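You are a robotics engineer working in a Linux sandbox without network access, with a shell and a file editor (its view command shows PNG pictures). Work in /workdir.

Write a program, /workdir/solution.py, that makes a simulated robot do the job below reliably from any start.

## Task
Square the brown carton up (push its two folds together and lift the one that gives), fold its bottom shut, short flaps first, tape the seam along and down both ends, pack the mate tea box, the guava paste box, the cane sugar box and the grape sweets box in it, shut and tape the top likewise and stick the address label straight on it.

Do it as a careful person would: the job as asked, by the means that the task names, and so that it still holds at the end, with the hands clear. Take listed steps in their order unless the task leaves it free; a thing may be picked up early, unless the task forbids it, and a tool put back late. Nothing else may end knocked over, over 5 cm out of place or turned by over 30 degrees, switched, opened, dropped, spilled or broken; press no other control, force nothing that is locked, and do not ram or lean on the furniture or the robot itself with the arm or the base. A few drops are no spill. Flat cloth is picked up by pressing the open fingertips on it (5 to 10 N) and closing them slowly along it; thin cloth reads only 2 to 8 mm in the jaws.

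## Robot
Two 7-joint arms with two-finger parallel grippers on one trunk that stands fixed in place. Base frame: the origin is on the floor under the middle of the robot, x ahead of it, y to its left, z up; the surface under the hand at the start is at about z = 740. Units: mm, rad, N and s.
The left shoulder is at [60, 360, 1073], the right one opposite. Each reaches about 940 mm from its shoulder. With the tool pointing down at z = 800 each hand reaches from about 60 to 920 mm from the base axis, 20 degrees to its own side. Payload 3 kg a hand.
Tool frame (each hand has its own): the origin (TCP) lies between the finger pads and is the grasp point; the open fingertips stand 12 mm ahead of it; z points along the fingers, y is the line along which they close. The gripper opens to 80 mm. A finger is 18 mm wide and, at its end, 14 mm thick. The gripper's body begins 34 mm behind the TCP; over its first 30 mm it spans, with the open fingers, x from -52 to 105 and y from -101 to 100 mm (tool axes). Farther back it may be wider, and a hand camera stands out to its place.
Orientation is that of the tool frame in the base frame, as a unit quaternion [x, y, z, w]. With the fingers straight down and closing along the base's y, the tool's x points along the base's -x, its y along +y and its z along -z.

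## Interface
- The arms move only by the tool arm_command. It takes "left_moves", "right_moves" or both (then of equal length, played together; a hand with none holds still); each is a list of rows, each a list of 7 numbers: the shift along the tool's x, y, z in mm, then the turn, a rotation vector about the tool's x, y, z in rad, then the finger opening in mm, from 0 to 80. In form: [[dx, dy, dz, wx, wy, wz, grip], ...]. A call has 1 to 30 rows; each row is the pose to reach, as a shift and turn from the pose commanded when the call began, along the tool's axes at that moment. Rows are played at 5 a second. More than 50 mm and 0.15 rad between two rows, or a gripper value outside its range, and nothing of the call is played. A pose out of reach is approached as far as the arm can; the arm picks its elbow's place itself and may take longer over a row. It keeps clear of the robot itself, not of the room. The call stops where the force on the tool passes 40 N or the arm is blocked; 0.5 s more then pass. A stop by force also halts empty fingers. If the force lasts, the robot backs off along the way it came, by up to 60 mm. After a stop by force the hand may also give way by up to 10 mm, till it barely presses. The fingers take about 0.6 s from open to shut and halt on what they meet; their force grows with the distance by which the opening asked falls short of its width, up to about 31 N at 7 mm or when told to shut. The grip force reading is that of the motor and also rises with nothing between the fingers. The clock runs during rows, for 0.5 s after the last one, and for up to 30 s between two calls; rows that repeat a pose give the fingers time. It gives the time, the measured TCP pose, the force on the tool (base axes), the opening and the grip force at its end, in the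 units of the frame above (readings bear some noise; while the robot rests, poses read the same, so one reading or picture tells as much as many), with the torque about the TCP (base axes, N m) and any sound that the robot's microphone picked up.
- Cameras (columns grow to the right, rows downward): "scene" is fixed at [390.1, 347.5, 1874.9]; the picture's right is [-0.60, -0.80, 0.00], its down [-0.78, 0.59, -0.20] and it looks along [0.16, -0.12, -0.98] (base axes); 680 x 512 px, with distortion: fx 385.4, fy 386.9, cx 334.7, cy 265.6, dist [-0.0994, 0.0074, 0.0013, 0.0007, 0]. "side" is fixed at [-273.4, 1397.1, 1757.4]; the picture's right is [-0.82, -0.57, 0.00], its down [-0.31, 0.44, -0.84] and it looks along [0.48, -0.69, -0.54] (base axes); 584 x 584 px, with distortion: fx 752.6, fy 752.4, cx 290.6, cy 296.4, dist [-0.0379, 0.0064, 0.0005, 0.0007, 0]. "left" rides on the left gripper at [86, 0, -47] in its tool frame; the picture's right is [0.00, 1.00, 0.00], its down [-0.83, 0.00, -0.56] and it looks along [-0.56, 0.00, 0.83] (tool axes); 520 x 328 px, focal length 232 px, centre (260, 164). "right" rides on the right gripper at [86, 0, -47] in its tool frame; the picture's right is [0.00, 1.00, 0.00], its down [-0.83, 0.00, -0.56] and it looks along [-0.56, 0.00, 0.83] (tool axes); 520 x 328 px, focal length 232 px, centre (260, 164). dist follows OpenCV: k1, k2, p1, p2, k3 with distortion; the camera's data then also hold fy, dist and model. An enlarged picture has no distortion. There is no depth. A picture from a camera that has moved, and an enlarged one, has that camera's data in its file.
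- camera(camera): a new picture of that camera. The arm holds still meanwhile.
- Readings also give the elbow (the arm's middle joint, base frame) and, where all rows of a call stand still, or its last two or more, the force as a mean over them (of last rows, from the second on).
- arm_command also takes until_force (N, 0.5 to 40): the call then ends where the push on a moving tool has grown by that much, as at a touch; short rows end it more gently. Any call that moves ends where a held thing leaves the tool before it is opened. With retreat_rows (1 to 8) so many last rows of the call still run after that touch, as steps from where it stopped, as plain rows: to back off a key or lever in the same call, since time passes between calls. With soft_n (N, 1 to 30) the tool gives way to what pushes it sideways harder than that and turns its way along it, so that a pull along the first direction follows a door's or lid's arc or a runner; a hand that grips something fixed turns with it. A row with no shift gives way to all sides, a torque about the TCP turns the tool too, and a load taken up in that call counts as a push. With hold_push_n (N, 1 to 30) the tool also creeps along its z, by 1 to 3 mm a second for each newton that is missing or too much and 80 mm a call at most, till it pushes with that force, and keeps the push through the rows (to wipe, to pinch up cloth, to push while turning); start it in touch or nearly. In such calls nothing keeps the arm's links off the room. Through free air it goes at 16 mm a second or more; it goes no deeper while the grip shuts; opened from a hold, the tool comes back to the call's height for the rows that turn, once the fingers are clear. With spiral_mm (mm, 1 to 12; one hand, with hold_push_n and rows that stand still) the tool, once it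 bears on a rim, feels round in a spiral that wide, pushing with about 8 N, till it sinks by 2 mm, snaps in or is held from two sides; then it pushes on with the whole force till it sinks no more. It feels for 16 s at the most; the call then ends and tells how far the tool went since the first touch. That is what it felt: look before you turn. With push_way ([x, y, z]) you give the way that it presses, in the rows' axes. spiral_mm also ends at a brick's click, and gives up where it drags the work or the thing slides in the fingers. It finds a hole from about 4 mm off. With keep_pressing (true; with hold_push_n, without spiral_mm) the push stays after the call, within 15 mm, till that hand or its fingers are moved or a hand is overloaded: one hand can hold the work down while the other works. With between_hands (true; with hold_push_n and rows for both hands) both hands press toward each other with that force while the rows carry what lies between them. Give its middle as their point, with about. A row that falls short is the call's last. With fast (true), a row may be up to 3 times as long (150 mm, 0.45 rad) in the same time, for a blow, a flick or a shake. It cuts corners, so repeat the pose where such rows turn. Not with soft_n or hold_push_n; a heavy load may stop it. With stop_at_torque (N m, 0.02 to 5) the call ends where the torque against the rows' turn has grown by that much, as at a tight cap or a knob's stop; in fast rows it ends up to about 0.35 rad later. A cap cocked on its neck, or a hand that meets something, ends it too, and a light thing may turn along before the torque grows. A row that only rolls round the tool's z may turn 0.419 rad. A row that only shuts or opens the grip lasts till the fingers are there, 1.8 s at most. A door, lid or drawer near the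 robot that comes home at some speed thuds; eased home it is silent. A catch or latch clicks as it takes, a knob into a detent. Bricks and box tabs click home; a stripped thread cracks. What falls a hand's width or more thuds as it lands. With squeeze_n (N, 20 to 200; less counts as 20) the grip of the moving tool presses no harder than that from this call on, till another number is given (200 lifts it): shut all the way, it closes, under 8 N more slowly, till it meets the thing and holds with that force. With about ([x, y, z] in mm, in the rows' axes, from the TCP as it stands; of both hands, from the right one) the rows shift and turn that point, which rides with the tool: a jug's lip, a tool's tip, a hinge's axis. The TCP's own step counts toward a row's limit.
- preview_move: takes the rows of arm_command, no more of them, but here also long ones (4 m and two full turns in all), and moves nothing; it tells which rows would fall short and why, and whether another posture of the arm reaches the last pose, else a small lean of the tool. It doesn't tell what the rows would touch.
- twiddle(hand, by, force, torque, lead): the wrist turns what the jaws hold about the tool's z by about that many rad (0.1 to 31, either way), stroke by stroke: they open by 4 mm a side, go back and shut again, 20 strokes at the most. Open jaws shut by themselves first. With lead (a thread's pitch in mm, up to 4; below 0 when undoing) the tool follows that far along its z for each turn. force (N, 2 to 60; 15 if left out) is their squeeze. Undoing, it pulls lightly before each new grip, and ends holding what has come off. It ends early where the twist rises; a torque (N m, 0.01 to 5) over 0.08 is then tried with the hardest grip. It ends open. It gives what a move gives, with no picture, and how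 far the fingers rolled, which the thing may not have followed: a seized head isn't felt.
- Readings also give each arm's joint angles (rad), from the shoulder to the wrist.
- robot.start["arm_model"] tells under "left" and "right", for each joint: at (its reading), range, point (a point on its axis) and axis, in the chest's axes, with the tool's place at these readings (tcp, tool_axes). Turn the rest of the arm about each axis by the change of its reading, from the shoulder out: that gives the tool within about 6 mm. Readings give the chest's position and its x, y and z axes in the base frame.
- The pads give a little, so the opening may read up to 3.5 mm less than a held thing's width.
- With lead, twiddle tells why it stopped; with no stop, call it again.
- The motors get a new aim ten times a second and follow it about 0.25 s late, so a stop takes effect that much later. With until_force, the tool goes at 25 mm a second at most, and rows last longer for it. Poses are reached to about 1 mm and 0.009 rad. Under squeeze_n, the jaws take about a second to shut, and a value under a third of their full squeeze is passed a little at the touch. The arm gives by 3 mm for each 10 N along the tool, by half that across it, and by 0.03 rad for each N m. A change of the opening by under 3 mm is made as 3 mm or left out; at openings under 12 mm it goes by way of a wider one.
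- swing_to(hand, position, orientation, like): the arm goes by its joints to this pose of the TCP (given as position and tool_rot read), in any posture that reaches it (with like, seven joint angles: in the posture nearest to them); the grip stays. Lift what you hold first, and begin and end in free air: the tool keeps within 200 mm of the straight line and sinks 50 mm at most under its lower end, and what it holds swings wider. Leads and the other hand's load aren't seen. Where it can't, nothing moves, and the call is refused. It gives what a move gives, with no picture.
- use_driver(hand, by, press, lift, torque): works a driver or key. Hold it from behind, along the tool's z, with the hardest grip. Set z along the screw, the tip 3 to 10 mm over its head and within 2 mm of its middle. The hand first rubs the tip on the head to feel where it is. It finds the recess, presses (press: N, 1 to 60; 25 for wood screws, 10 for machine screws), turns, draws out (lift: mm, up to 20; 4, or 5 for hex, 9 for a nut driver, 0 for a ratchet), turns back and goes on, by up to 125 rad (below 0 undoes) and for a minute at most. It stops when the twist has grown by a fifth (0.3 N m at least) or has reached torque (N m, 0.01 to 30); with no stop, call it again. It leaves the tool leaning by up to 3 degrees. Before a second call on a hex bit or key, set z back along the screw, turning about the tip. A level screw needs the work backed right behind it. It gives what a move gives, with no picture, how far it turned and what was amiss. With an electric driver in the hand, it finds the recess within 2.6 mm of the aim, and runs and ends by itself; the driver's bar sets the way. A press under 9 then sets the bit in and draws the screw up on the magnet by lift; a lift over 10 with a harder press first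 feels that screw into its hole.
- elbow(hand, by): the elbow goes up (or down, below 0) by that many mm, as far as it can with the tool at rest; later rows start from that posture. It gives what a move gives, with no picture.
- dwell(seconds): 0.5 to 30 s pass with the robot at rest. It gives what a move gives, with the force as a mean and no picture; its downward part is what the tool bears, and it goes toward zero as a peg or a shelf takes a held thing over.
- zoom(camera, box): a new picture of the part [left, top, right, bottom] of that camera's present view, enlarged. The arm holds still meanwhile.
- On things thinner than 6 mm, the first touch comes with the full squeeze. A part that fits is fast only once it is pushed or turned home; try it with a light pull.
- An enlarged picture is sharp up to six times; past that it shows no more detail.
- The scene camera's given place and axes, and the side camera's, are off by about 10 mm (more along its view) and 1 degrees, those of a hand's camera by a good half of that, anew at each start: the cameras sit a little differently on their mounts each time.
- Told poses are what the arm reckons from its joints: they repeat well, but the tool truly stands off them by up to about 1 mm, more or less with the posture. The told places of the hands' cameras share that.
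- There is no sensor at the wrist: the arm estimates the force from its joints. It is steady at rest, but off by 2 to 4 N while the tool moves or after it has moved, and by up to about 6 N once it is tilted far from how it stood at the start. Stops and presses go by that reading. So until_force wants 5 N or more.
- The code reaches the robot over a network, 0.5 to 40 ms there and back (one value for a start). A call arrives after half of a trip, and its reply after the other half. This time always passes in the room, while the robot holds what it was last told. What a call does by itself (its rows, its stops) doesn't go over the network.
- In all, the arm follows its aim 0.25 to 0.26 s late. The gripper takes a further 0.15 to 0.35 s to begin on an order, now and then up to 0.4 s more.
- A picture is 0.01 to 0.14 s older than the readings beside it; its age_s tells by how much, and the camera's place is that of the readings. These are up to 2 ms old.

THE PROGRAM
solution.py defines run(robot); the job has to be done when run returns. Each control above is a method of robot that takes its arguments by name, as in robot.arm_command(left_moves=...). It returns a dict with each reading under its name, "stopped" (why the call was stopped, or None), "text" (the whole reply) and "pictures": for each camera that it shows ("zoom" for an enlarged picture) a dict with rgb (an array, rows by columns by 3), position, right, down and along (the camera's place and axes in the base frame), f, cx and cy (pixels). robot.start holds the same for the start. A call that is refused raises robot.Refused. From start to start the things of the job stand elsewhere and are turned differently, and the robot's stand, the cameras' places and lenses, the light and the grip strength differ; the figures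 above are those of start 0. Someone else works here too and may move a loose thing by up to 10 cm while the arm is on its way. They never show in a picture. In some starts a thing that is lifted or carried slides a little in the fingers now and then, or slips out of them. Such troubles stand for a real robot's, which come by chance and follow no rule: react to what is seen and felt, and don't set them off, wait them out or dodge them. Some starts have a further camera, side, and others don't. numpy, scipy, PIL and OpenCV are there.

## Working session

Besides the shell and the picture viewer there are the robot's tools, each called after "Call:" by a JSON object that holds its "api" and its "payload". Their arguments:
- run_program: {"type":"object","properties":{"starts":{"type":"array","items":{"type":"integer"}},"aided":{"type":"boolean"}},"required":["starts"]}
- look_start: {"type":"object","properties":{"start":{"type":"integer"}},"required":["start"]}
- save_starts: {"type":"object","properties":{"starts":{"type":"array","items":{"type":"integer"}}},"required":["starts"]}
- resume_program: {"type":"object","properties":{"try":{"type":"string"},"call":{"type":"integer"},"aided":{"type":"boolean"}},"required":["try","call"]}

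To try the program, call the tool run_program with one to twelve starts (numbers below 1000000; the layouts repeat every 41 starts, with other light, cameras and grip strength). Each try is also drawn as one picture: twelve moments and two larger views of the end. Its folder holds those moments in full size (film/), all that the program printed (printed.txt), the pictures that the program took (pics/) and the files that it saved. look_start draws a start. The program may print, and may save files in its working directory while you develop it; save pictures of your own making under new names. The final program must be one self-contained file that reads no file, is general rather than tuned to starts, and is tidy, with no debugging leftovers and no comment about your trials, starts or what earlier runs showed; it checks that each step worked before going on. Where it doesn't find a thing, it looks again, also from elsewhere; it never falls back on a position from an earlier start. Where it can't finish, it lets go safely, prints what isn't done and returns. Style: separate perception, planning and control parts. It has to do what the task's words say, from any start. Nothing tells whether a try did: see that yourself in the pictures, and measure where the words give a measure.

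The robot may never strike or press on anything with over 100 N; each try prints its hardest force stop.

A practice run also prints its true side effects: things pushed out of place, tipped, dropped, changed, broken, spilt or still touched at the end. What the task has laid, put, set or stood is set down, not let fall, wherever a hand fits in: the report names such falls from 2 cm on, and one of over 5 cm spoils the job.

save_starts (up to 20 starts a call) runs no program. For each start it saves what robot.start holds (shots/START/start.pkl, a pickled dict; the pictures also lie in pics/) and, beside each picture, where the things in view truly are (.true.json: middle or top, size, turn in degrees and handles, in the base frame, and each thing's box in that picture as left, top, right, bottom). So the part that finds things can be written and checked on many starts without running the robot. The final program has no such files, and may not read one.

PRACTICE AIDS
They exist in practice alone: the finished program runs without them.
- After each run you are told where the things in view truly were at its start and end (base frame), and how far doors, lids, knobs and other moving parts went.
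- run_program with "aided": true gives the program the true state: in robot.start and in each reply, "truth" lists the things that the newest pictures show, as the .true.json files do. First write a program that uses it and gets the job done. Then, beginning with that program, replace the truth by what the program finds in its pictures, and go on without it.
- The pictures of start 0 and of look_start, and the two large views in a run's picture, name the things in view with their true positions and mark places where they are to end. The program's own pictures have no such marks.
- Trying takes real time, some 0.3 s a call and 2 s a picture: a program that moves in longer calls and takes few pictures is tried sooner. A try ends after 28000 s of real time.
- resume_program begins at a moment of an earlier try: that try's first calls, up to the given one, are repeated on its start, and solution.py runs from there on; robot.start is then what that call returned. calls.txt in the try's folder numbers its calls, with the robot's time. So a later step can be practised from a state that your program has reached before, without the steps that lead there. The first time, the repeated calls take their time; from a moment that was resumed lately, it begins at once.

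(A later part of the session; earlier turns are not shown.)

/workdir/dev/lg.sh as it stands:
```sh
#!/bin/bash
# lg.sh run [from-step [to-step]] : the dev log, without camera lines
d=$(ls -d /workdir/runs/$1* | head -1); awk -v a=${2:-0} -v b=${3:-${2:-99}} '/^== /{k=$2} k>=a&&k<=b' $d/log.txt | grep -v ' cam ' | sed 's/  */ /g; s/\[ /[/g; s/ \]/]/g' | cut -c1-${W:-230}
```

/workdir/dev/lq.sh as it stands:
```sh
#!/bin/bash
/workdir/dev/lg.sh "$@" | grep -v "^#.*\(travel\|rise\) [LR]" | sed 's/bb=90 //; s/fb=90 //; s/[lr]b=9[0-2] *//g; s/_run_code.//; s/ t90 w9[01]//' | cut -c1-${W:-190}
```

```bash
cd /workdir; cat src/42_moves.py
```

```text
class Squaring:
    """Pushing the flat carton's folds together, so that it opens as a diamond on its lower crease.

    The `leading` hand has the fold of the lower long wall, the `trailing` hand the other one.
    """

    # opening of the carton, lift of the lower long wall, lean of the two hands, push
    STAGES = ((6, 0, 4.5, 4.5, 32), (12, 0, 5, 5, 28), (20, 2, 6, 5, 22), (30, 6, 8, 4, 18), (45, 14, 10, 2, 14),
              (60, 22, 13, 0, 0), (75, 28, 16, 0, 0), (90, 34, 20, 0, 0), (105, 39, 26, -3, 0),
              (115, 42, 32, -5, 0), (125, 44, 38, -5, 0), (133, 46, 43, -5, 0))
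    BEGINNING = (2, 0, 4.5, 4.5)
    RETURN = ((110, 40, 30, -3), (95, 34, 24, 0), (88, 22, 25, 0), (86, 11, 28, 0))
    OPENING = 30

    def __init__(self, carton, along):
        self.base = carton.ground @ frame(origin=(along, (SHORT - LONG) / 2, TABLE + 4))
        self.leading, self.trailing = HANDS if self.base[1, 1] > 0 else HANDS[::-1]

    def poses(self, opened, lift, lead_lean, trail_lean, press=0.0):
        lead = LONG * vec(0, cos(lift), sin(lift))
        trail = SHORT * vec(0, -cos(opened - lift), sin(opened - lift))
        out = unit(lead - trail) * (BOARD * sin(opened / 2) - press)
        poses = {}
        for hand, fold, rotation, below in ((self.leading, lead + out, pointing_down(90, lead_lean), min(1 + 2 * lift, 6)),
                                            (self.trailing, trail - out, pointing_down(-90, -trail_lean), min(7 + lift, 10))):
            poses[hand] = self.base @ fingertips(rotation, fold + FINGER[0] / 2 * rotation[:, 0] + below * rotation[:, 2])
        return poses

    def hover(self, height):
        """The hands beside the folds, not yet touching."""
        poses = self.poses(*self.BEGINNING, press=-6)
        return {hand: raised(pose, height + (hand == self.trailing) * 0.5) for hand, pose in poses.items()}

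    def leaving(self, press):
        """The leading finger lets its fold slide down; then both hands draw away."""
        last = self.poses(*self.RETURN[-1], press)
        out = self.base[:3, 1]
        return [{self.leading: shifted(backed(last[self.leading], back), aside * out),
                 self.trailing: shifted(last[self.trailing], -away * out)} for back, aside, away in ((0, 14, 12), (25, 14, 35))]

    def path(self, hand):
        stages = [stage[:4] for stage in self.STAGES[3::2]] + list(self.RETURN)
        return [self.hover(60)[hand], self.hover(0)[hand]] + [self.poses(*stage)[hand] for stage in stages]

    def clearance(self, room):
        return min(room.clearance(hand_points(self.path(hand), self.OPENING)) for hand in HANDS)

    def result(self):
        """The carton as it should lie afterward."""
        skew = -10.0
        centre = carry(self.base, (0, LONG / 2 + SHORT / 2 * sin(skew), 0))
        return lying_carton(*centre[:2], yaw_of(self.base), skew)


def plan_squaring(carton, room):
    """The place along the folds at which the hands have the most room."""
    return max((Squaring(carton, along) for along in (0, -20, 20, -35, 35)),
               key=lambda plan: min(plan.clearance(room), 8))


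def plan_drag(carton, room):
    """The shortest shift of the flat carton that leaves the hands room at its folds."""
    own = outline(carton.shape(), 9)

    def merit(shift):
        moved = carton.moved(*shift)
        swept = np.vstack([outline(carton.moved(*shift * share).shape(), 9) for share in (0.5, 1)])
        if room.on_table(carry(moved.ground, grid((-70, 70), (-110, 110), (0,)))).mean() < 1:
            return -np.inf
        return (min(Squaring(moved, 0).clearance(room), 12) - np.linalg.norm(shift) / 40
                + 3 * min(room.clearance(swept) - min(room.clearance(own), 5), 0))

    return max(grid(range(-120, 1, 20), (-30, -15, 0, 15, 30), (0,)), key=merit)


def carried(carton, goal, room, steps=8):
    """Frames that take a carton to a goal, low over the table and clear of what stands on it."""
    own = carry(inverse(carton.frame), outline(carton.shape(), 4))
    frames = []
    for share in np.linspace(0, 1, steps + 1):
        pose = blend(carton.frame, goal, share)
        pose = raised(pose, TABLE + 30 - carry(pose, own)[:, 2].min())
        while 0 < share < 1 and room.clearance(carry(pose, own)) < 18 and pose[2, 3] < TABLE + 300:
            pose = raised(pose, 15)
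        frames.append(pose)
    for i in range(1, steps):
        frames[i] = at_height(frames[i], max(frames[i][2, 3], frames[i - 1][2, 3] - 25, frames[i + 1][2, 3] - 25))
    return frames


@dataclass
class Carry:
    hand: str
    grasp: np.ndarray
    path: list
    goal: object


def plan_stand_up(carton, spot, room, arms):
    """Pinch the upper long flap of the lying carton and stand it at the spot, that flap's end up."""
    goal = standing_carton(*spot, carton.other_flaps == SHUT)
    options = []
    for hand, slant, along, roll in itertools.product(HANDS, (0, -25, 25, -45, 45), (0, -45, 45), (90, -90)):
        rotation = turn(X, slant) @ pointing_down(roll)
        own = frame(rotation, (SHORT / 2 * cos(carton.skew) + BOARD / 2, SHORT / 2 * sin(carton.skew) + along,
                               DEPTH / 2 + FLAP - 22 * cos(slant)))
        options.append((abs(slant) / 300 + abs(along) / 900, hand, own))
    frames = carried(carton, goal.frame, room)
    best, best_merit = None, -np.inf
    for penalty, hand, own in sorted(options, key=lambda option: option[0]):
        if best_merit > 0.5 - penalty:
            break
        grasp = carton.frame @ own
        path = [pose @ own for pose in frames] + [goal.frame @ own]
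        approach = [raised(backed(grasp, 55), 150), backed(grasp, 55), grasp]
        gap = room.clearance(hand_points(approach + path, 50))
        comfort, _ = arms[hand].best_track(approach + path[::2] + path[-1:], room)
        if comfort + min(gap - 10, 0) / 30 - penalty > best_merit:
            best, best_merit = Carry(hand, grasp, path, goal), comfort + min(gap - 10, 0) / 30 - penalty
    if best is None:
        raise Setback('no arm can stand the carton up from where it lies')
    return best


def short_flap_poses(carton, angle, gap=0.0):
    """Both shut hands on the short flaps; they begin at the sharp corners, which squares the carton."""
    radius = np.interp(angle, (0, 60, 90, 120, 150), (55, 50, 40, 32, 30))
    lean, twist = np.interp(angle, (0, 60, 110, 150), (50, 40, 22, 10)), np.interp(angle, (60, 100), (10, 22))
    aside = np.interp(angle, (20, 60), (np.clip(2 * carton.skew, -15, 15), 0))
    poses = {}
    for hand, side in SIDE.items():
        crease = vec(side * aside, side * (LONG + BOARD) / 2, carton.crease - STEP)
        up, out = vec(0, -side * sin(angle), cos(angle)), vec(0, side * cos(angle), sin(angle))
        rotation = pointing_down(180 - side * twist, 0, -side * lean)
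        poses[hand] = carton.ground @ touching(rotation, crease + radius * up, out, 0, BOARD / 2 + gap)
    return poses


LONG_FLAP_SIDE = {'left': 1, 'right': -1}     # the left hand takes the far flap, the right one the near flap
STAGGER = 40.0                                # each hand works this far to its own side


def long_flap_poses(carton, angle, gap=0.0):
    """Both hands outside the long flaps: against the edge of one that leans out, else on its face."""
    poses = {}
    for hand, side in LONG_FLAP_SIDE.items():
        rotation = pointing_down(90 - 90 * side, np.interp(angle, (0, 60), (0, 5 if side > 0 else 28)))
        crease = vec(side * (SHORT + BOARD) / 2, side * STAGGER, carton.crease)
        up, out = vec(-side * sin(angle), 0, cos(angle)), vec(side * cos(angle), 0, sin(angle))
        if angle < 0:
            edge = crease + FLAP * up + (FINGER[0] / 2 + BOARD / 2 + gap) * side * X
            pose = fingertips(rotation, edge - 16 * Z)
        else:
            radius = np.interp(angle, (0, 30, 50, 70, 88), (58, 52, 48, 42, 38))
            pose = touching(rotation, crease + radius * up, out, 80, BOARD / 2 + gap)
        poses[hand] = carton.ground @ pose
    return poses


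def spreading_poses(carton, angle, gap=0.0):
    """Both open hands inside the long flaps, side by side, bending them outward."""
    poses = {}
    for hand, side in LONG_FLAP_SIDE.items():
        crease = vec(side * SHORT / 2, side * STAGGER, carton.crease)
        up, inward = vec(side * sin(angle), 0, cos(angle)), vec(-side * cos(angle), 0, sin(angle))
        rotation = pointing_down(90 - 90 * side, 0 if side > 0 else 15)
        poses[hand] = carton.ground @ touching(rotation, crease + 56 * up, inward, 80, BOARD / 2 + gap)
    return poses


HOLDING_OPENING = 72


def holding_pose(carton, along, lean, height):
    """The left hand astride the seam, its fingertips at a height over the shut flaps."""
    return carton.ground @ fingertips(pointing_down(90, lean), vec(0, along, carton.crease + 2 + height))


GUN_GRIP = frame(pointing_down(180), (55, 0, 2))


def gun_grasp(gun, room, more=()):
    """The grasp on the gun's handle, leaning no more than the things beside it ask for."""
    grasps = [gun @ GUN_GRIP @ frame(turn(X, lean)) for lean in (0, 6, -6, 12, -12)]
    return max(grasps, key=lambda grasp: min(room.clearance(hand_points([grasp], 50), ['gun'], more), 6))


def taping_pose(carton, along, height, slant):
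    """The gun's roller over the seam, at a height from the shut flaps; it leads the hand by `slant`."""
    forward = vec(0, sin(slant), -cos(slant))
    rotation = np.c_[forward, np.cross(-X, forward), -X]
    roller = vec(0, along, carton.crease + 2 + height)
    return carton.ground @ frame(rotation, roller - rotation @ GUN_ROLLER) @ GUN_GRIP


class Tipping:
    """Laying the carton on its far wall, squeezed between both hands at its ends."""

    OPENING = 36

    def __init__(self, carton):
        self.carton = carton
        self.goal = lying_carton(*carry(carton.ground, (max(12, 585 - carton.frame[0, 3]), 0, 0))[:2],
                                 yaw_of(carton.ground), shut_behind=True)

    def hands(self, pose, gap):
        poses = {}
        for hand, side in SIDE.items():
            rotation = turn(Y, 62) @ np.c_[-Z, side * X, -side * Y] @ turn(Y, -6)
            poses[hand] = pose @ touching(rotation, vec(28 - HALF_SHORT, side * HALF_LONG, DEPTH / 2 - 36),
                                          side * Y, self.OPENING, gap)
        return poses

    def frames(self):
        own = carry(inverse(self.carton.frame), outline(self.carton.shape(), 2))
        end = self.goal.frame @ frame(turn(Y, 180))
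        frames = [blend(self.carton.frame, end, share) for share in np.linspace(0, 1, 10)]
        return [raised(pose, TABLE + 14 - carry(pose, own)[:, 2].min()) for pose in frames] + [end]


PACKING_LEAN = 26.0              # lets the hand's camera pass over the near wall
PACKING_SIDES = (-1, 1, 0, 0)    # a box at either end, one between them and one on top of that


def box_grasps(name, pose):
    """The grasps across a box, with the hand leaning away from its camera."""
    height = BOXES[name][1][2]
    return [pose @ planar(0, 0, heading) @ frame(pointing_down(0, -lean), (6, 0, height / 2 - 5))
            for lean in (PACKING_LEAN, 18) for heading in (0, 180)]


def choose_box_grasp(name, room, carton, arm):
    def merit(grasp):
        gap = room.clearance(hand_points([grasp, raised(grasp, 60)], 80), [name], carton.shape())
        comfort, _ = arm.best_track([raised(grasp, 150), grasp], room, carton.shape())
        return min(gap, 6) / 10 + comfort + 2 * grasp[2, 2]

    return max(box_grasps(name, room.things[name]), key=merit)


def inside_pose(carton, side, z):
    """The hand in the carton, which its body all but fills: its fingers swing toward one end."""
    rotation = turn(X, -25 * side) @ pointing_down(0, -PACKING_LEAN)
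    return carton.ground @ planar(0, 0, 180) @ frame(rotation, (18, 67 * rotation[1, 2], z))


def packing_path(carton, name, in_hand):
    """The hand's way down into the carton, till the box stands on the floor or on the box before it."""
    place = list(BOXES).index(name)
    side = PACKING_SIDES[place]
    floor = TABLE + BOARD + (list(BOXES.values())[2][1][2] if place == 3 else 0)
    z = floor - carry(inside_pose(carton, side, 0) @ in_hand, corners(BOXES[name][1]))[:, 2].min()
    stations = ((0, carton.crease + 160), (0, carton.crease + 60), (0, carton.crease - 6), (side, z + 30), (side, z))
    return [inside_pose(carton, *station) for station in stations]


def nudging_path(carton, side):
    """The shut fingers go down beside a box in the carton; opening, they will slide it to the end."""
    return [inside_pose(carton, *station) for station in ((0, TABLE + 75), (-side, TABLE + 68), (-side, TABLE + 45),
                                                          (0, TABLE + 38))]


LABEL_PITCH = 52.0               # how far the fingers that take the label point down
LABEL_BITE = 11.0
LABEL_OPENING = 30


def label_rotation(camera):
    """Fingers ahead along x and down, one above the other, with the camera to the left (1) or right (-1)."""
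    return turn(Y, LABEL_PITCH) @ np.c_[camera * Y, camera * Z, X]


def peeling_path(label, camera):
    """Hook the lower finger under the label's free end, bend that end up to the fingers' slope, and peel."""
    rotation, third = label_rotation(camera), LABEL[0] / 3
    ahead, up = rotation[:, 2], camera * rotation[:, 1]
    end = vec(-LABEL[0] / 2, 0, 0)
    hook = end + LABEL_BITE * ahead + (LABEL_OPENING / 2 - 4) * up
    pinch = end + third * X - (third - LABEL_BITE) * ahead
    points = [hook - 60 * ahead, hook - 25 * ahead, hook, pinch, pinch + (0, 0, 40), pinch + (-10, 0, 135)]
    return [label @ fingertips(rotation, point) for point in points]


LABEL_PLACE = vec(-35, 0, 0)     # the label's middle on the carton's top


def laying_path(carton, camera):
    """Touch the hanging end of the label down, then lay the rest back along the seam."""
    rotation = turn(Z, 90) @ label_rotation(camera)
    stations = ((170, 190), (47, 150), (47, 100), (46, 80), (68, 58), (82, 39), (88, 26))
    return [carton.ground @ fingertips(rotation, LABEL_PLACE + (0, LABEL[0] / 2 - back, carton.crease + 2 + height))
            for back, height in stations]


def taping_yaw(y):
    """How a carton at this y has to be turned for the right arm to reach both of its ends with the gun."""
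    return (y - 15) / 9


def plan_spot(room):
    """Where the carton stands for the work: in easy reach, and out of the way of all that is picked up."""
    picks = [[hand_points([grasp], 80) for grasp in box_grasps(name, room.things[name])] for name in BOXES]
    picks.append([hand_points([gun_grasp(room.things['gun'], room)], 50)])

    def merit(spot):
        carton = standing_carton(*spot, True, (-55, -55, 0, 0))
        bulk = placed(carton.ground, [span((-HALF_SHORT, HALF_SHORT), (-HALF_LONG, HALF_LONG), (TABLE, TABLE + 220)),
                                      span((-140, 140), (-110, 110), (carton.crease, carton.crease + 50))])
        feet = carry(carton.ground, grid((-HALF_SHORT - 8, HALF_SHORT), (-HALF_LONG, HALF_LONG), (0,)))
        gaps = [room.clearance(outline(bulk, 12)), room.clearance(hand_points([long_flap_poses(carton, -60, 8)['left']], 80))]
        gaps += [max(distance_to(bulk, points).min() for points in options) for options in picks]
        return (np.minimum(gaps, 25).sum() + 3 * np.minimum(gaps, 8).sum() - 300 * np.sum(~room.on_table(feet))
                - abs(spot[0] - 575) / 4 - abs(spot[1] - 15) / 8)

    return max((vec(x, y, taping_yaw(y)) for x in range(545, 666, 15) for y in range(-75, 61, 15)), key=merit)
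```

```bash
cd /workdir; cat src/30_perception.py src/32_finders.py
```

```text
# ======================================================================== perception

# Colours as log(red / green), log(blue / green) under white light.
COLOURS = {
    'table': (-0.21, 0.19), 'brown': (0.21, -0.28), 'red': (1.0, -0.1),
    'green': (-0.5, -0.65), 'yellow': (0.23, -1.0), 'purple': (0.39, 0.49),
}
AREA = vec((280, 1120), (-800, 820))     # the x and y limits of all that is looked at


def lookup(image, uv, outside=0.0):
    """Interpolated values of an image at pixel positions of any shape."""
    flat = uv.reshape(-1, 2).astype(np.float32)
    padded = np.resize(flat, (-(-len(flat) // 512), 512, 2))
    values = cv2.remap(image, padded, None, cv2.INTER_LINEAR, borderValue=(outside,) * 3)
    return values.reshape(-1, *image.shape[2:])[:len(flat)].reshape(uv.shape[:-1] + image.shape[2:])


def plane_points(z, cell, area=AREA):
    xs, ys = (np.arange(low, high, cell) for low, high in area)
    return np.stack(np.broadcast_arrays(xs[:, None], ys[None], z), -1)


@dataclass
class Lens:
    """What is learnt about a hand's camera: the error of its mount and its colour cast."""
    error: np.ndarray = field(default_factory=lambda: np.zeros(6))
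    cast: np.ndarray = field(default_factory=lambda: np.zeros(2))

    def correction(self):
        return frame(cv2.Rodrigues(np.radians(self.error[3:]))[0], self.error[:3])


class View:
    """One picture of a hand's camera."""

    def __init__(self, picture, tool, opening, lens):
        self.lens = lens
        self.told = frame(np.c_[picture['right'], picture['down'], picture['along']], picture['position'])
        self.focal, self.centre = picture['f'], vec(picture['cx'], picture['cy']) - 0.5
        self.rgb = np.asarray(picture['rgb'], np.float32)
        logs = np.log(cv2.GaussianBlur(self.rgb, (0, 0), 0.8) + 6)
        self.chroma = logs[..., [0, 2]] - logs[..., [1]]
        self.brightness = logs[..., 1]
        self.tints = {}
        fingers = self.silhouette(placed(tool, finger_shape(opening)))
        self.clear = 1 - cv2.dilate(fingers, np.ones((31, 31), np.uint8)).astype(np.float32)

    @property
    def pose(self):
        return self.told @ self.lens.correction()

    def project(self, points):
        """Pixel positions; points behind the camera land far outside the picture."""
        local = carry(inverse(self.pose), points)
        uv = self.centre + self.focal * local[..., :2] / np.maximum(local[..., 2:], 1)
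        return np.where(local[..., 2:] > 12, uv, -9999.0)

    def sample(self, image, points):
        return lookup(image, self.project(points))

    def silhouette(self, shape, scale=1):
        mask = np.zeros(np.multiply(self.rgb.shape[:2], scale), np.uint8)
        for prism in shape:
            uv = self.project(edge_points(prism, 9)).reshape(-1, 2)
            uv = (uv[uv[:, 0] > -9999] + 0.5) * scale - 0.5
            if len(uv) > 2:
                cv2.fillConvexPoly(mask, cv2.convexHull(np.round(uv * 8).astype(np.int32)), 1, shift=3)
        return mask

    def tint(self, colour):
        """How well each pixel matches a colour, from 0 to 1."""
        if colour not in self.tints:
            chroma = self.chroma - self.lens.cast
            if colour == 'other':
                match = 1 - self.tint('table')
            elif colour == 'white':
                level = np.median(self.brightness[self.tint('table') > 0.5]) if self.tint('table').max() > 0.5 else 4.5
                match = np.clip((self.brightness - level) / 0.3 - 0.7, 0, 1) * (np.hypot(*chroma.T).T < 0.15)
            else:
                full = np.linalg.norm(COLOURS[colour])
                hue = unit(COLOURS[colour])
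                strength, off = chroma @ hue, np.abs(chroma @ vec(-hue[1], hue[0]))
                match = (np.clip((strength - min(0.35 * full, 0.2)) / 0.09, 0, 1)
                         * np.clip((0.06 + 0.3 * strength - off) / 0.07, 0, 1))
                if colour == 'brown':
                    match *= np.clip((0.75 - strength) / 0.1, 0, 1)
            self.tints[colour] = match.astype(np.float32)
        return self.tints[colour]


def learn_colour_cast(views):
    """The table fills most of the views, and its colour is known."""
    chroma = np.concatenate([view.chroma[::4, ::4].reshape(-1, 2) for view in views])
    table = np.array(COLOURS['table'])
    for _ in range(5):
        table = np.median(chroma[np.linalg.norm(chroma - table, axis=1) < 0.17], axis=0)
    views[0].lens.cast = table - COLOURS['table']


def learn_mounts(views, lenses):
    """Find the errors of the cameras' mounts: the rays to one point must meet, from whatever pose."""
    cell = 1.25
    points = plane_points(TABLE, cell)
    sift, matcher = cv2.SIFT_create(1200, contrastThreshold=0.02), cv2.BFMatcher()
    found = []
    for view in views:
        uv = view.project(points)
        near = np.linalg.norm(points - view.pose[:3, 3], axis=-1) < 750
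        mask = cv2.erode(((lookup(view.clear, uv) > 0.99) & near).astype(np.uint8), np.ones((15, 15), np.uint8))
        keys, marks = sift.detectAndCompute(lookup(view.rgb.mean(-1), uv).astype(np.uint8), mask)
        if len(keys) > 10:
            spots = (np.array([key.pt[::-1] for key in keys]) - 0.25) * cell + AREA[:, 0]
            rays = carry(inverse(view.pose), np.c_[spots, np.full(len(keys), TABLE)])
            found.append((view, rays / np.linalg.norm(rays, axis=1)[:, None], marks))
    pairs = []
    for (a, rays_a, marks_a), (b, rays_b, marks_b) in itertools.combinations(found, 2):
        good = [m for m, n in matcher.knnMatch(marks_a, marks_b, k=2) if m.distance < 0.75 * n.distance]
        if good:
            pairs.append((a, b, rays_a[[m.queryIdx for m in good]], rays_b[[m.trainIdx for m in good]]))

    def misses(errors):
        for lens, error in zip(lenses, errors.reshape(-1, 6)):
            lens.error = error
        poses = {view: view.pose for view in views}
        out = []
        for a, b, rays_a, rays_b in pairs:
            base = unit(poses[b][:3, 3] - poses[a][:3, 3])
            plane_a, plane_b = np.cross(base, rays_a @ poses[a][:3, :3].T), np.cross(base, rays_b @ poses[b][:3, :3].T)
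            out.append(np.cross(plane_a, plane_b) @ base / np.sqrt(np.sum(plane_a ** 2 + plane_b ** 2, 1)) * a.focal)
        return np.concatenate(out + [errors / np.tile([12, 12, 12, 1.5, 1.5, 1.5], len(lenses))])

    errors = np.zeros(6 * len(lenses))
    for scale in (4, 1, 0.4) if pairs else ():
        errors = least_squares(misses, errors, loss='cauchy', f_scale=scale, max_nfev=25).x
    return int(np.sum(np.abs(misses(errors)) < 1))


def overhead(views, colour, z, cell, area=AREA):
    """For the cells of a level plane: the summed match of a colour, and how many views see the cell."""
    points = plane_points(z, cell, area)
    match, seen = np.zeros((2, *points.shape[:2]), np.float32)
    for view in views:
        uv = view.project(points)
        clear = lookup(view.clear, uv)
        match += lookup(view.tint(colour), uv) * clear
        seen += clear
    return match, seen


def search(views, colour, z, shape, yaws, area=AREA, cell=4.0):
    """Where, and turned how, a shape's top best covers a colour: x, y, yaw and a score up to 1."""
    match, seen = overhead(views, colour, z, cell, area)
    evidence = match / np.maximum(seen, 1)
    radius = int(np.linalg.norm(outline(shape)[:, :2], axis=1).max() / cell) + 6
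    best = (0, 0, 0, -1)
    for yaw in yaws:
        inside = np.zeros((2 * radius + 1,) * 2, np.uint8)
        for prism in placed(planar(0, 0, yaw), shape):
            cv2.fillConvexPoly(inside, np.round((prism[1, :, 1::-1] / cell + radius) * 8).astype(np.int32), 1, shift=3)
        rim = cv2.dilate(inside, np.ones((9, 9), np.uint8)) - inside
        score = cv2.filter2D(evidence, -1, inside / inside.sum() - 0.7 * rim / rim.sum(), borderType=cv2.BORDER_CONSTANT)
        at = np.unravel_index(score.argmax(), score.shape)
        if score[at] > best[3]:
            best = (*(area[:, 0] + cell * np.array(at)), yaw, score[at])
    return vec(*best)


def contour(view, shape, points):
    """Which of a shape's edge points lie on its silhouette, with their outward normals."""
    uv = view.project(points)
    along = np.gradient(uv, axis=1)
    length = np.linalg.norm(along, axis=-1)
    normal = along[..., ::-1] * (1, -1) / np.maximum(length, 1e-6)[..., None]
    mask = view.silhouette(shape, 3).astype(np.float32)
    ahead, behind = (lookup(mask, (uv + d * normal + 0.5) * 3 - 0.5) for d in (0.8, -0.8))
    normal *= np.sign(behind - ahead)[..., None]
    chosen = (np.abs(behind - ahead) > 0.9) & (length > 0.7) & (length < 200)
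    chosen &= np.minimum(*(lookup(view.clear, uv + d * normal) for d in (3, -3))) > 0.99
    chosen[:, [0, -1]] = False
    return chosen, uv[chosen], normal[chosen], np.minimum(length[chosen], 12)


def edge_offsets(view, colour, uv, normal, reach):
    """Along each normal: how far off the border of the colour lies, and whether there is one."""
    steps = np.arange(-reach - 3, reach + 3.25, 0.5)
    line = uv[:, None] + normal[:, None] * steps[:, None]
    rgb, match = lookup(view.rgb, line), lookup(view.tint(colour), line)
    contrast = np.linalg.norm(rgb[:, 8:-4] - rgb[:, 4:-8], axis=-1)
    border = np.clip(np.maximum(match[:, :-12], match[:, 2:-10]) - np.maximum(match[:, 12:], match[:, 11:-1]), 0, 1)
    border *= lookup(view.clear, line[:, 12:]) * lookup(view.clear, line[:, :-12])
    offsets = steps[6:-6]
    peak = np.argmax(np.minimum(contrast, 60) * border / (1 + (offsets / reach) ** 2) + contrast * border / 50, axis=1)
    rows = np.arange(len(uv))
    window = np.abs(offsets - offsets[peak, None]) <= 1.5
    strongest = np.max(contrast * window, axis=1, keepdims=True)
    weight = window * np.maximum(contrast - 0.6 * strongest, 0) + 1e-9 * window
    return weight @ offsets / weight.sum(1), (border[rows, peak] > 0.4) & (contrast[rows, peak] > 6)


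@dataclass
class Fit:
    values: np.ndarray
    support: float      # share of the visible silhouette along which the picture has an edge
    length: float       # of that part of the silhouette, in pixels


def fit(views, colour, shape_of, start, slack, reaches=(14, 10, 6, 4, 3, 2)):
    """Adjust a shape's parameters until its silhouette lies on the border of a colour in all views."""
    def points_of(values):
        return np.concatenate([edge_points(prism, 14) for prism in shape_of(values)])

    start, slack = np.array(start, float), np.array(slack, float)
    values, agreed, visible = start.copy(), 0.0, 0.0
    for reach in reaches:
        shape, points = shape_of(values), points_of(values)
        nudged = [points_of(values + 0.2 * step) for step in np.eye(len(values))]
        slopes, offsets, weights, visible = [np.zeros((0, len(values)))], [[]], [[]], 0.0
        for view in views:
            chosen, uv, normal, length = contour(view, shape, points)
            if len(uv):
                offset, found = edge_offsets(view, colour, uv, normal, reach)
                slope = [np.sum((view.project(other[chosen]) - uv) * normal, 1) / 0.2 for other in nudged]
                slopes.append(np.transpose(slope)[found])
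                offsets.append(offset[found])
                weights.append(length[found])
                visible += length.sum()
        slopes, offsets, weights = map(np.concatenate, (slopes, offsets, weights))
        step = np.zeros(len(values))
        for scale in np.geomspace(reach, 0.2 * reach + 0.1, 5):
            trust = weights / 4 / (1 + ((offsets - slopes @ step) / scale) ** 2) ** 2
            step = np.linalg.solve(slopes.T * trust @ slopes + np.diag(slack ** -2),
                                   slopes.T * trust @ offsets + (start - values) / slack ** 2)
        values += step
        agreed = weights[np.abs(offsets - slopes @ step) < 1.2].sum()
    return Fit(values, agreed / max(visible, 1), agreed)


def locate(views, colour, shape, z, guess, reaches=(8, 6, 4, 3, 2)):
    """Fit a shape that lies level at a known height; returns its pose and the fit."""
    found = fit(views, colour, lambda v: placed(planar(*v, z), shape), guess[:3], (10, 10, 6), reaches)
    return planar(*found.values, z), found


def around(pose, radius):
    return pose[:2, 3, None] + vec(-radius, radius)


def place_of(pose):
    return vec(*pose[:2, 3], yaw_of(pose))


def find_box(views, name, near=None):
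    """The pose of a box that lies on its large face, or None."""
    colour, size = BOXES[name]
    area = AREA if near is None else around(near, 200)
    guess = search(views, colour, TABLE + size[2], [block(size)], range(0, 180, 6), area)
    pose, found = locate(views, 'other', [block(size)], TABLE + size[2] / 2, guess)
    return pose if guess[3] > 0.25 and found.support > 0.45 else None


def find_gun(views):
    z = TABLE + GUN_HEIGHT / 2
    guess = search(views, 'red', z + 22, gun_red_shape(), range(0, 360, 5))
    pose, found = locate(views, 'red', gun_red_shape(), z, guess)
    return pose if guess[3] > 0.4 and found.support > 0.6 else None


def find_label(views):
    """The label is white with a dark feeder round it, but for the end that hangs over."""
    z, shape = TABLE + LABEL_HEIGHT, [block(LABEL)]
    guess = search(views, 'white', z, shape, range(0, 180, 6))
    pose, found = locate(views, 'white', shape, z, guess)
    if guess[3] < 0.45 or found.support < 0.6:
        return None
    ends = [pose, pose @ planar(0, 0, 180)]
    feeder = grid(range(64, 82, 4), range(-48, 49, 8), [0])
    return max(ends, key=lambda end: share_of(views, 'other', carry(end, feeder)))


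def share_of(views, colour, points):
    """The share of all sightings of some points that show a colour."""
    clear = [view.sample(view.clear, points) for view in views]
    match = sum(np.sum(view.sample(view.tint(colour), points) * seen) for view, seen in zip(views, clear))
    return match / max(np.sum(clear), 1)


def fit_carton(views, guess, reaches=(14, 10, 6, 4, 3, 2)):
    """Adjust a carton's place, skew and flaps to the views; returns it and the fit."""
    flat = guess.skew == FLAT

    def carton_of(values):
        if flat:
            return guess.moved(*values)
        carton = replace(guess.moved(*values[:3]), skew=guess.skew + values[3], flaps=tuple(guess.flaps + values[4:]))
        if not guess.standing:
            carton.frame[2, 3] = TABLE + SHORT / 2 * cos(carton.skew) + BOARD
        return carton

    slack = (15, 15, 8) if flat else (15, 15, 8, 0.2 if guess.other_flaps == SHUT else 5, 6, 6, 6, 6)
    found = fit(views, 'brown', lambda values: carton_of(values).shape(), np.zeros(len(slack)), slack, reaches)
    return carton_of(found.values), found


def searched_carton(views, guess):
    """A carton moved to where its footprint best covers the brown in the views."""
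    points = carry(inverse(guess.ground), outline(guess.shape(), 2))
    points = points[points[:, 2] < TABLE + 15]
    footprint = span(*zip(points.min(0), points.max(0)))
    x, y, yaw, _ = search(views, 'brown', TABLE + 5, [footprint], yaw_of(guess.ground) + np.arange(-88, 89, 4))
    return guess.moved(*(vec(x, y, yaw) - place_of(guess.ground)))


def find_carton(views, *guesses):
    """The carton in one of the states that are expected, where it is expected or anywhere else; or None."""
    fits = []
    for guess in itertools.chain(guesses, (searched_carton(views, guess) for guess in guesses)):
        fits.append(fit_carton(views, guess))
        if fits[-1][1].support > 0.7:
            break
    carton, found = max(fits, key=lambda pair: pair[1].support)
    return carton if found.support > 0.5 else None


def find_flat_carton(views):
    """The slots between the upper layer's flaps tell which way round the flat carton lies."""
    carton = find_carton(views, lying_carton(600, 0, 0, FLAT))
    if carton is None:
        return None

    def slot_darkness(candidate):
        strip = grid([*range(-128, -68, 4), *range(72, 132, 4)], np.arange(-7, 8) + (LONG - SHORT) / 2, [TABLE + 11])
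        points = carry(candidate.ground, strip)
        strips = [view.sample(view.brightness, points).reshape(-1, 15) for view in views
                  if view.sample(view.clear, points).min() > 0.99]
        return sum(np.mean(np.median(strip, 1) - strip.min(1)) for strip in strips)

    return fit_carton(views, max(carton, carton.moved(0, 0, 180), key=slot_darkness), (4, 3, 2))[0]


def map_table(views, known, cell):
    """The table's top as a mask, and the height of whatever stands on it besides the known shapes.

    An unknown thing is taken to rise away from the robot, up to a height in keeping with its width.
    """
    def mask_of(shape, margin):
        mask = np.zeros(blue.shape, np.uint8)
        for prism in shape:
            spots = np.round((prism[..., 1::-1].reshape(-1, 2) - AREA[::-1, 0]) / cell).astype(np.int32)
            cv2.fillConvexPoly(mask, cv2.convexHull(spots), 1)
        return cv2.dilate(mask, np.ones((2 * margin + 1,) * 2, np.uint8))

    match, seen = overhead(views, 'table', TABLE, cell)
    blue = cv2.morphologyEx((match > np.maximum(0.7, 0.2 * seen)).astype(np.uint8), cv2.MORPH_OPEN, np.ones((3, 3)))
    blue = cv2.morphologyEx(blue, cv2.MORPH_CLOSE, np.ones((3, 3)))
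    _, parts, stats, _ = cv2.connectedComponentsWithStats(blue)
    large = (stats[parts, cv2.CC_STAT_AREA] > 300) & (blue > 0)
    top = cv2.fillConvexPoly(np.zeros_like(blue), cv2.convexHull(cv2.findNonZero(large.astype(np.uint8))), 1)
    unknown = cv2.morphologyEx(top & (1 - blue) & (1 - mask_of(known, 2)), cv2.MORPH_OPEN, np.ones((5, 5)))
    _, parts, stats, _ = cv2.connectedComponentsWithStats(unknown)
    depth = np.zeros(blue.shape)
    for row in range(1, len(depth)):
        depth[row] = (depth[row - 1] + cell) * unknown[row]
    return top, np.minimum(1.45 * depth + 10, np.minimum(0.7 * cell * stats[parts, cv2.CC_STAT_WIDTH], 275)) * unknown
```

```bash
cd /workdir; ls runs | tail -15; dev/lq.sh 056 0 400 | tail -40
```

```text
047_start0
048_start0
049_start0
050_start0
050_start13
050_start27
050_start39
050_start7
050_start8
051_start0
052_start0
053_start0
054_start0
055_start0
056_start0
== 8 packing the mate tea box (after call 176)
 locate other [506.7 383.9 45.5] score 0.56 sup 0.90/128 mate tea box err[0.7 -1.1] 1.5
 locate other [505.5 384.1 43.5] score 0.00 sup 0.66/254 mate tea box err[-0.5 -0.9] -0.5
#184 355s pack/take_box L[510 388 773] F[-1.3 0.3 -0.8] w80 | C[656 29 802] y-89 bt=-55 ft=-54 
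#185 357s take_box/grip L[510 388 773] F[-1.8 0.6 -0.4] w55 | C[656 29 802] y-89 bt=-55 ft=-54 
 MOVED mate tea box [507.0, 384.0, 759.0] [512.0, 381.0, 759.0] -140.0
#191 365s on_setback/put_back L[510 388 792] F[-1. 1. 0.9] w0 | C[656 29 802] y-89 bt=-55 ft=-54 stopped in row 3 (left hand): the force on the tool changed by as much as was asked; the comm
#192 367s put_back/grip L[510 388 792] F[-0.8 1.5 0.1] w80 | C[656 29 802] y-89 bt=-55 ft=-54 
#193 368s on_setback/put_back L[493 374 837] F[-0.5 1.7 -0.7] w80 | C[656 29 802] y-89 bt=-55 ft=-54 
 SETBACK stopped in row 7 (left hand): the held thing left the tool; the commanded pose is now the measured one
END 193 C[656 29 802] y-89 bt=-55 ft=-54 
```

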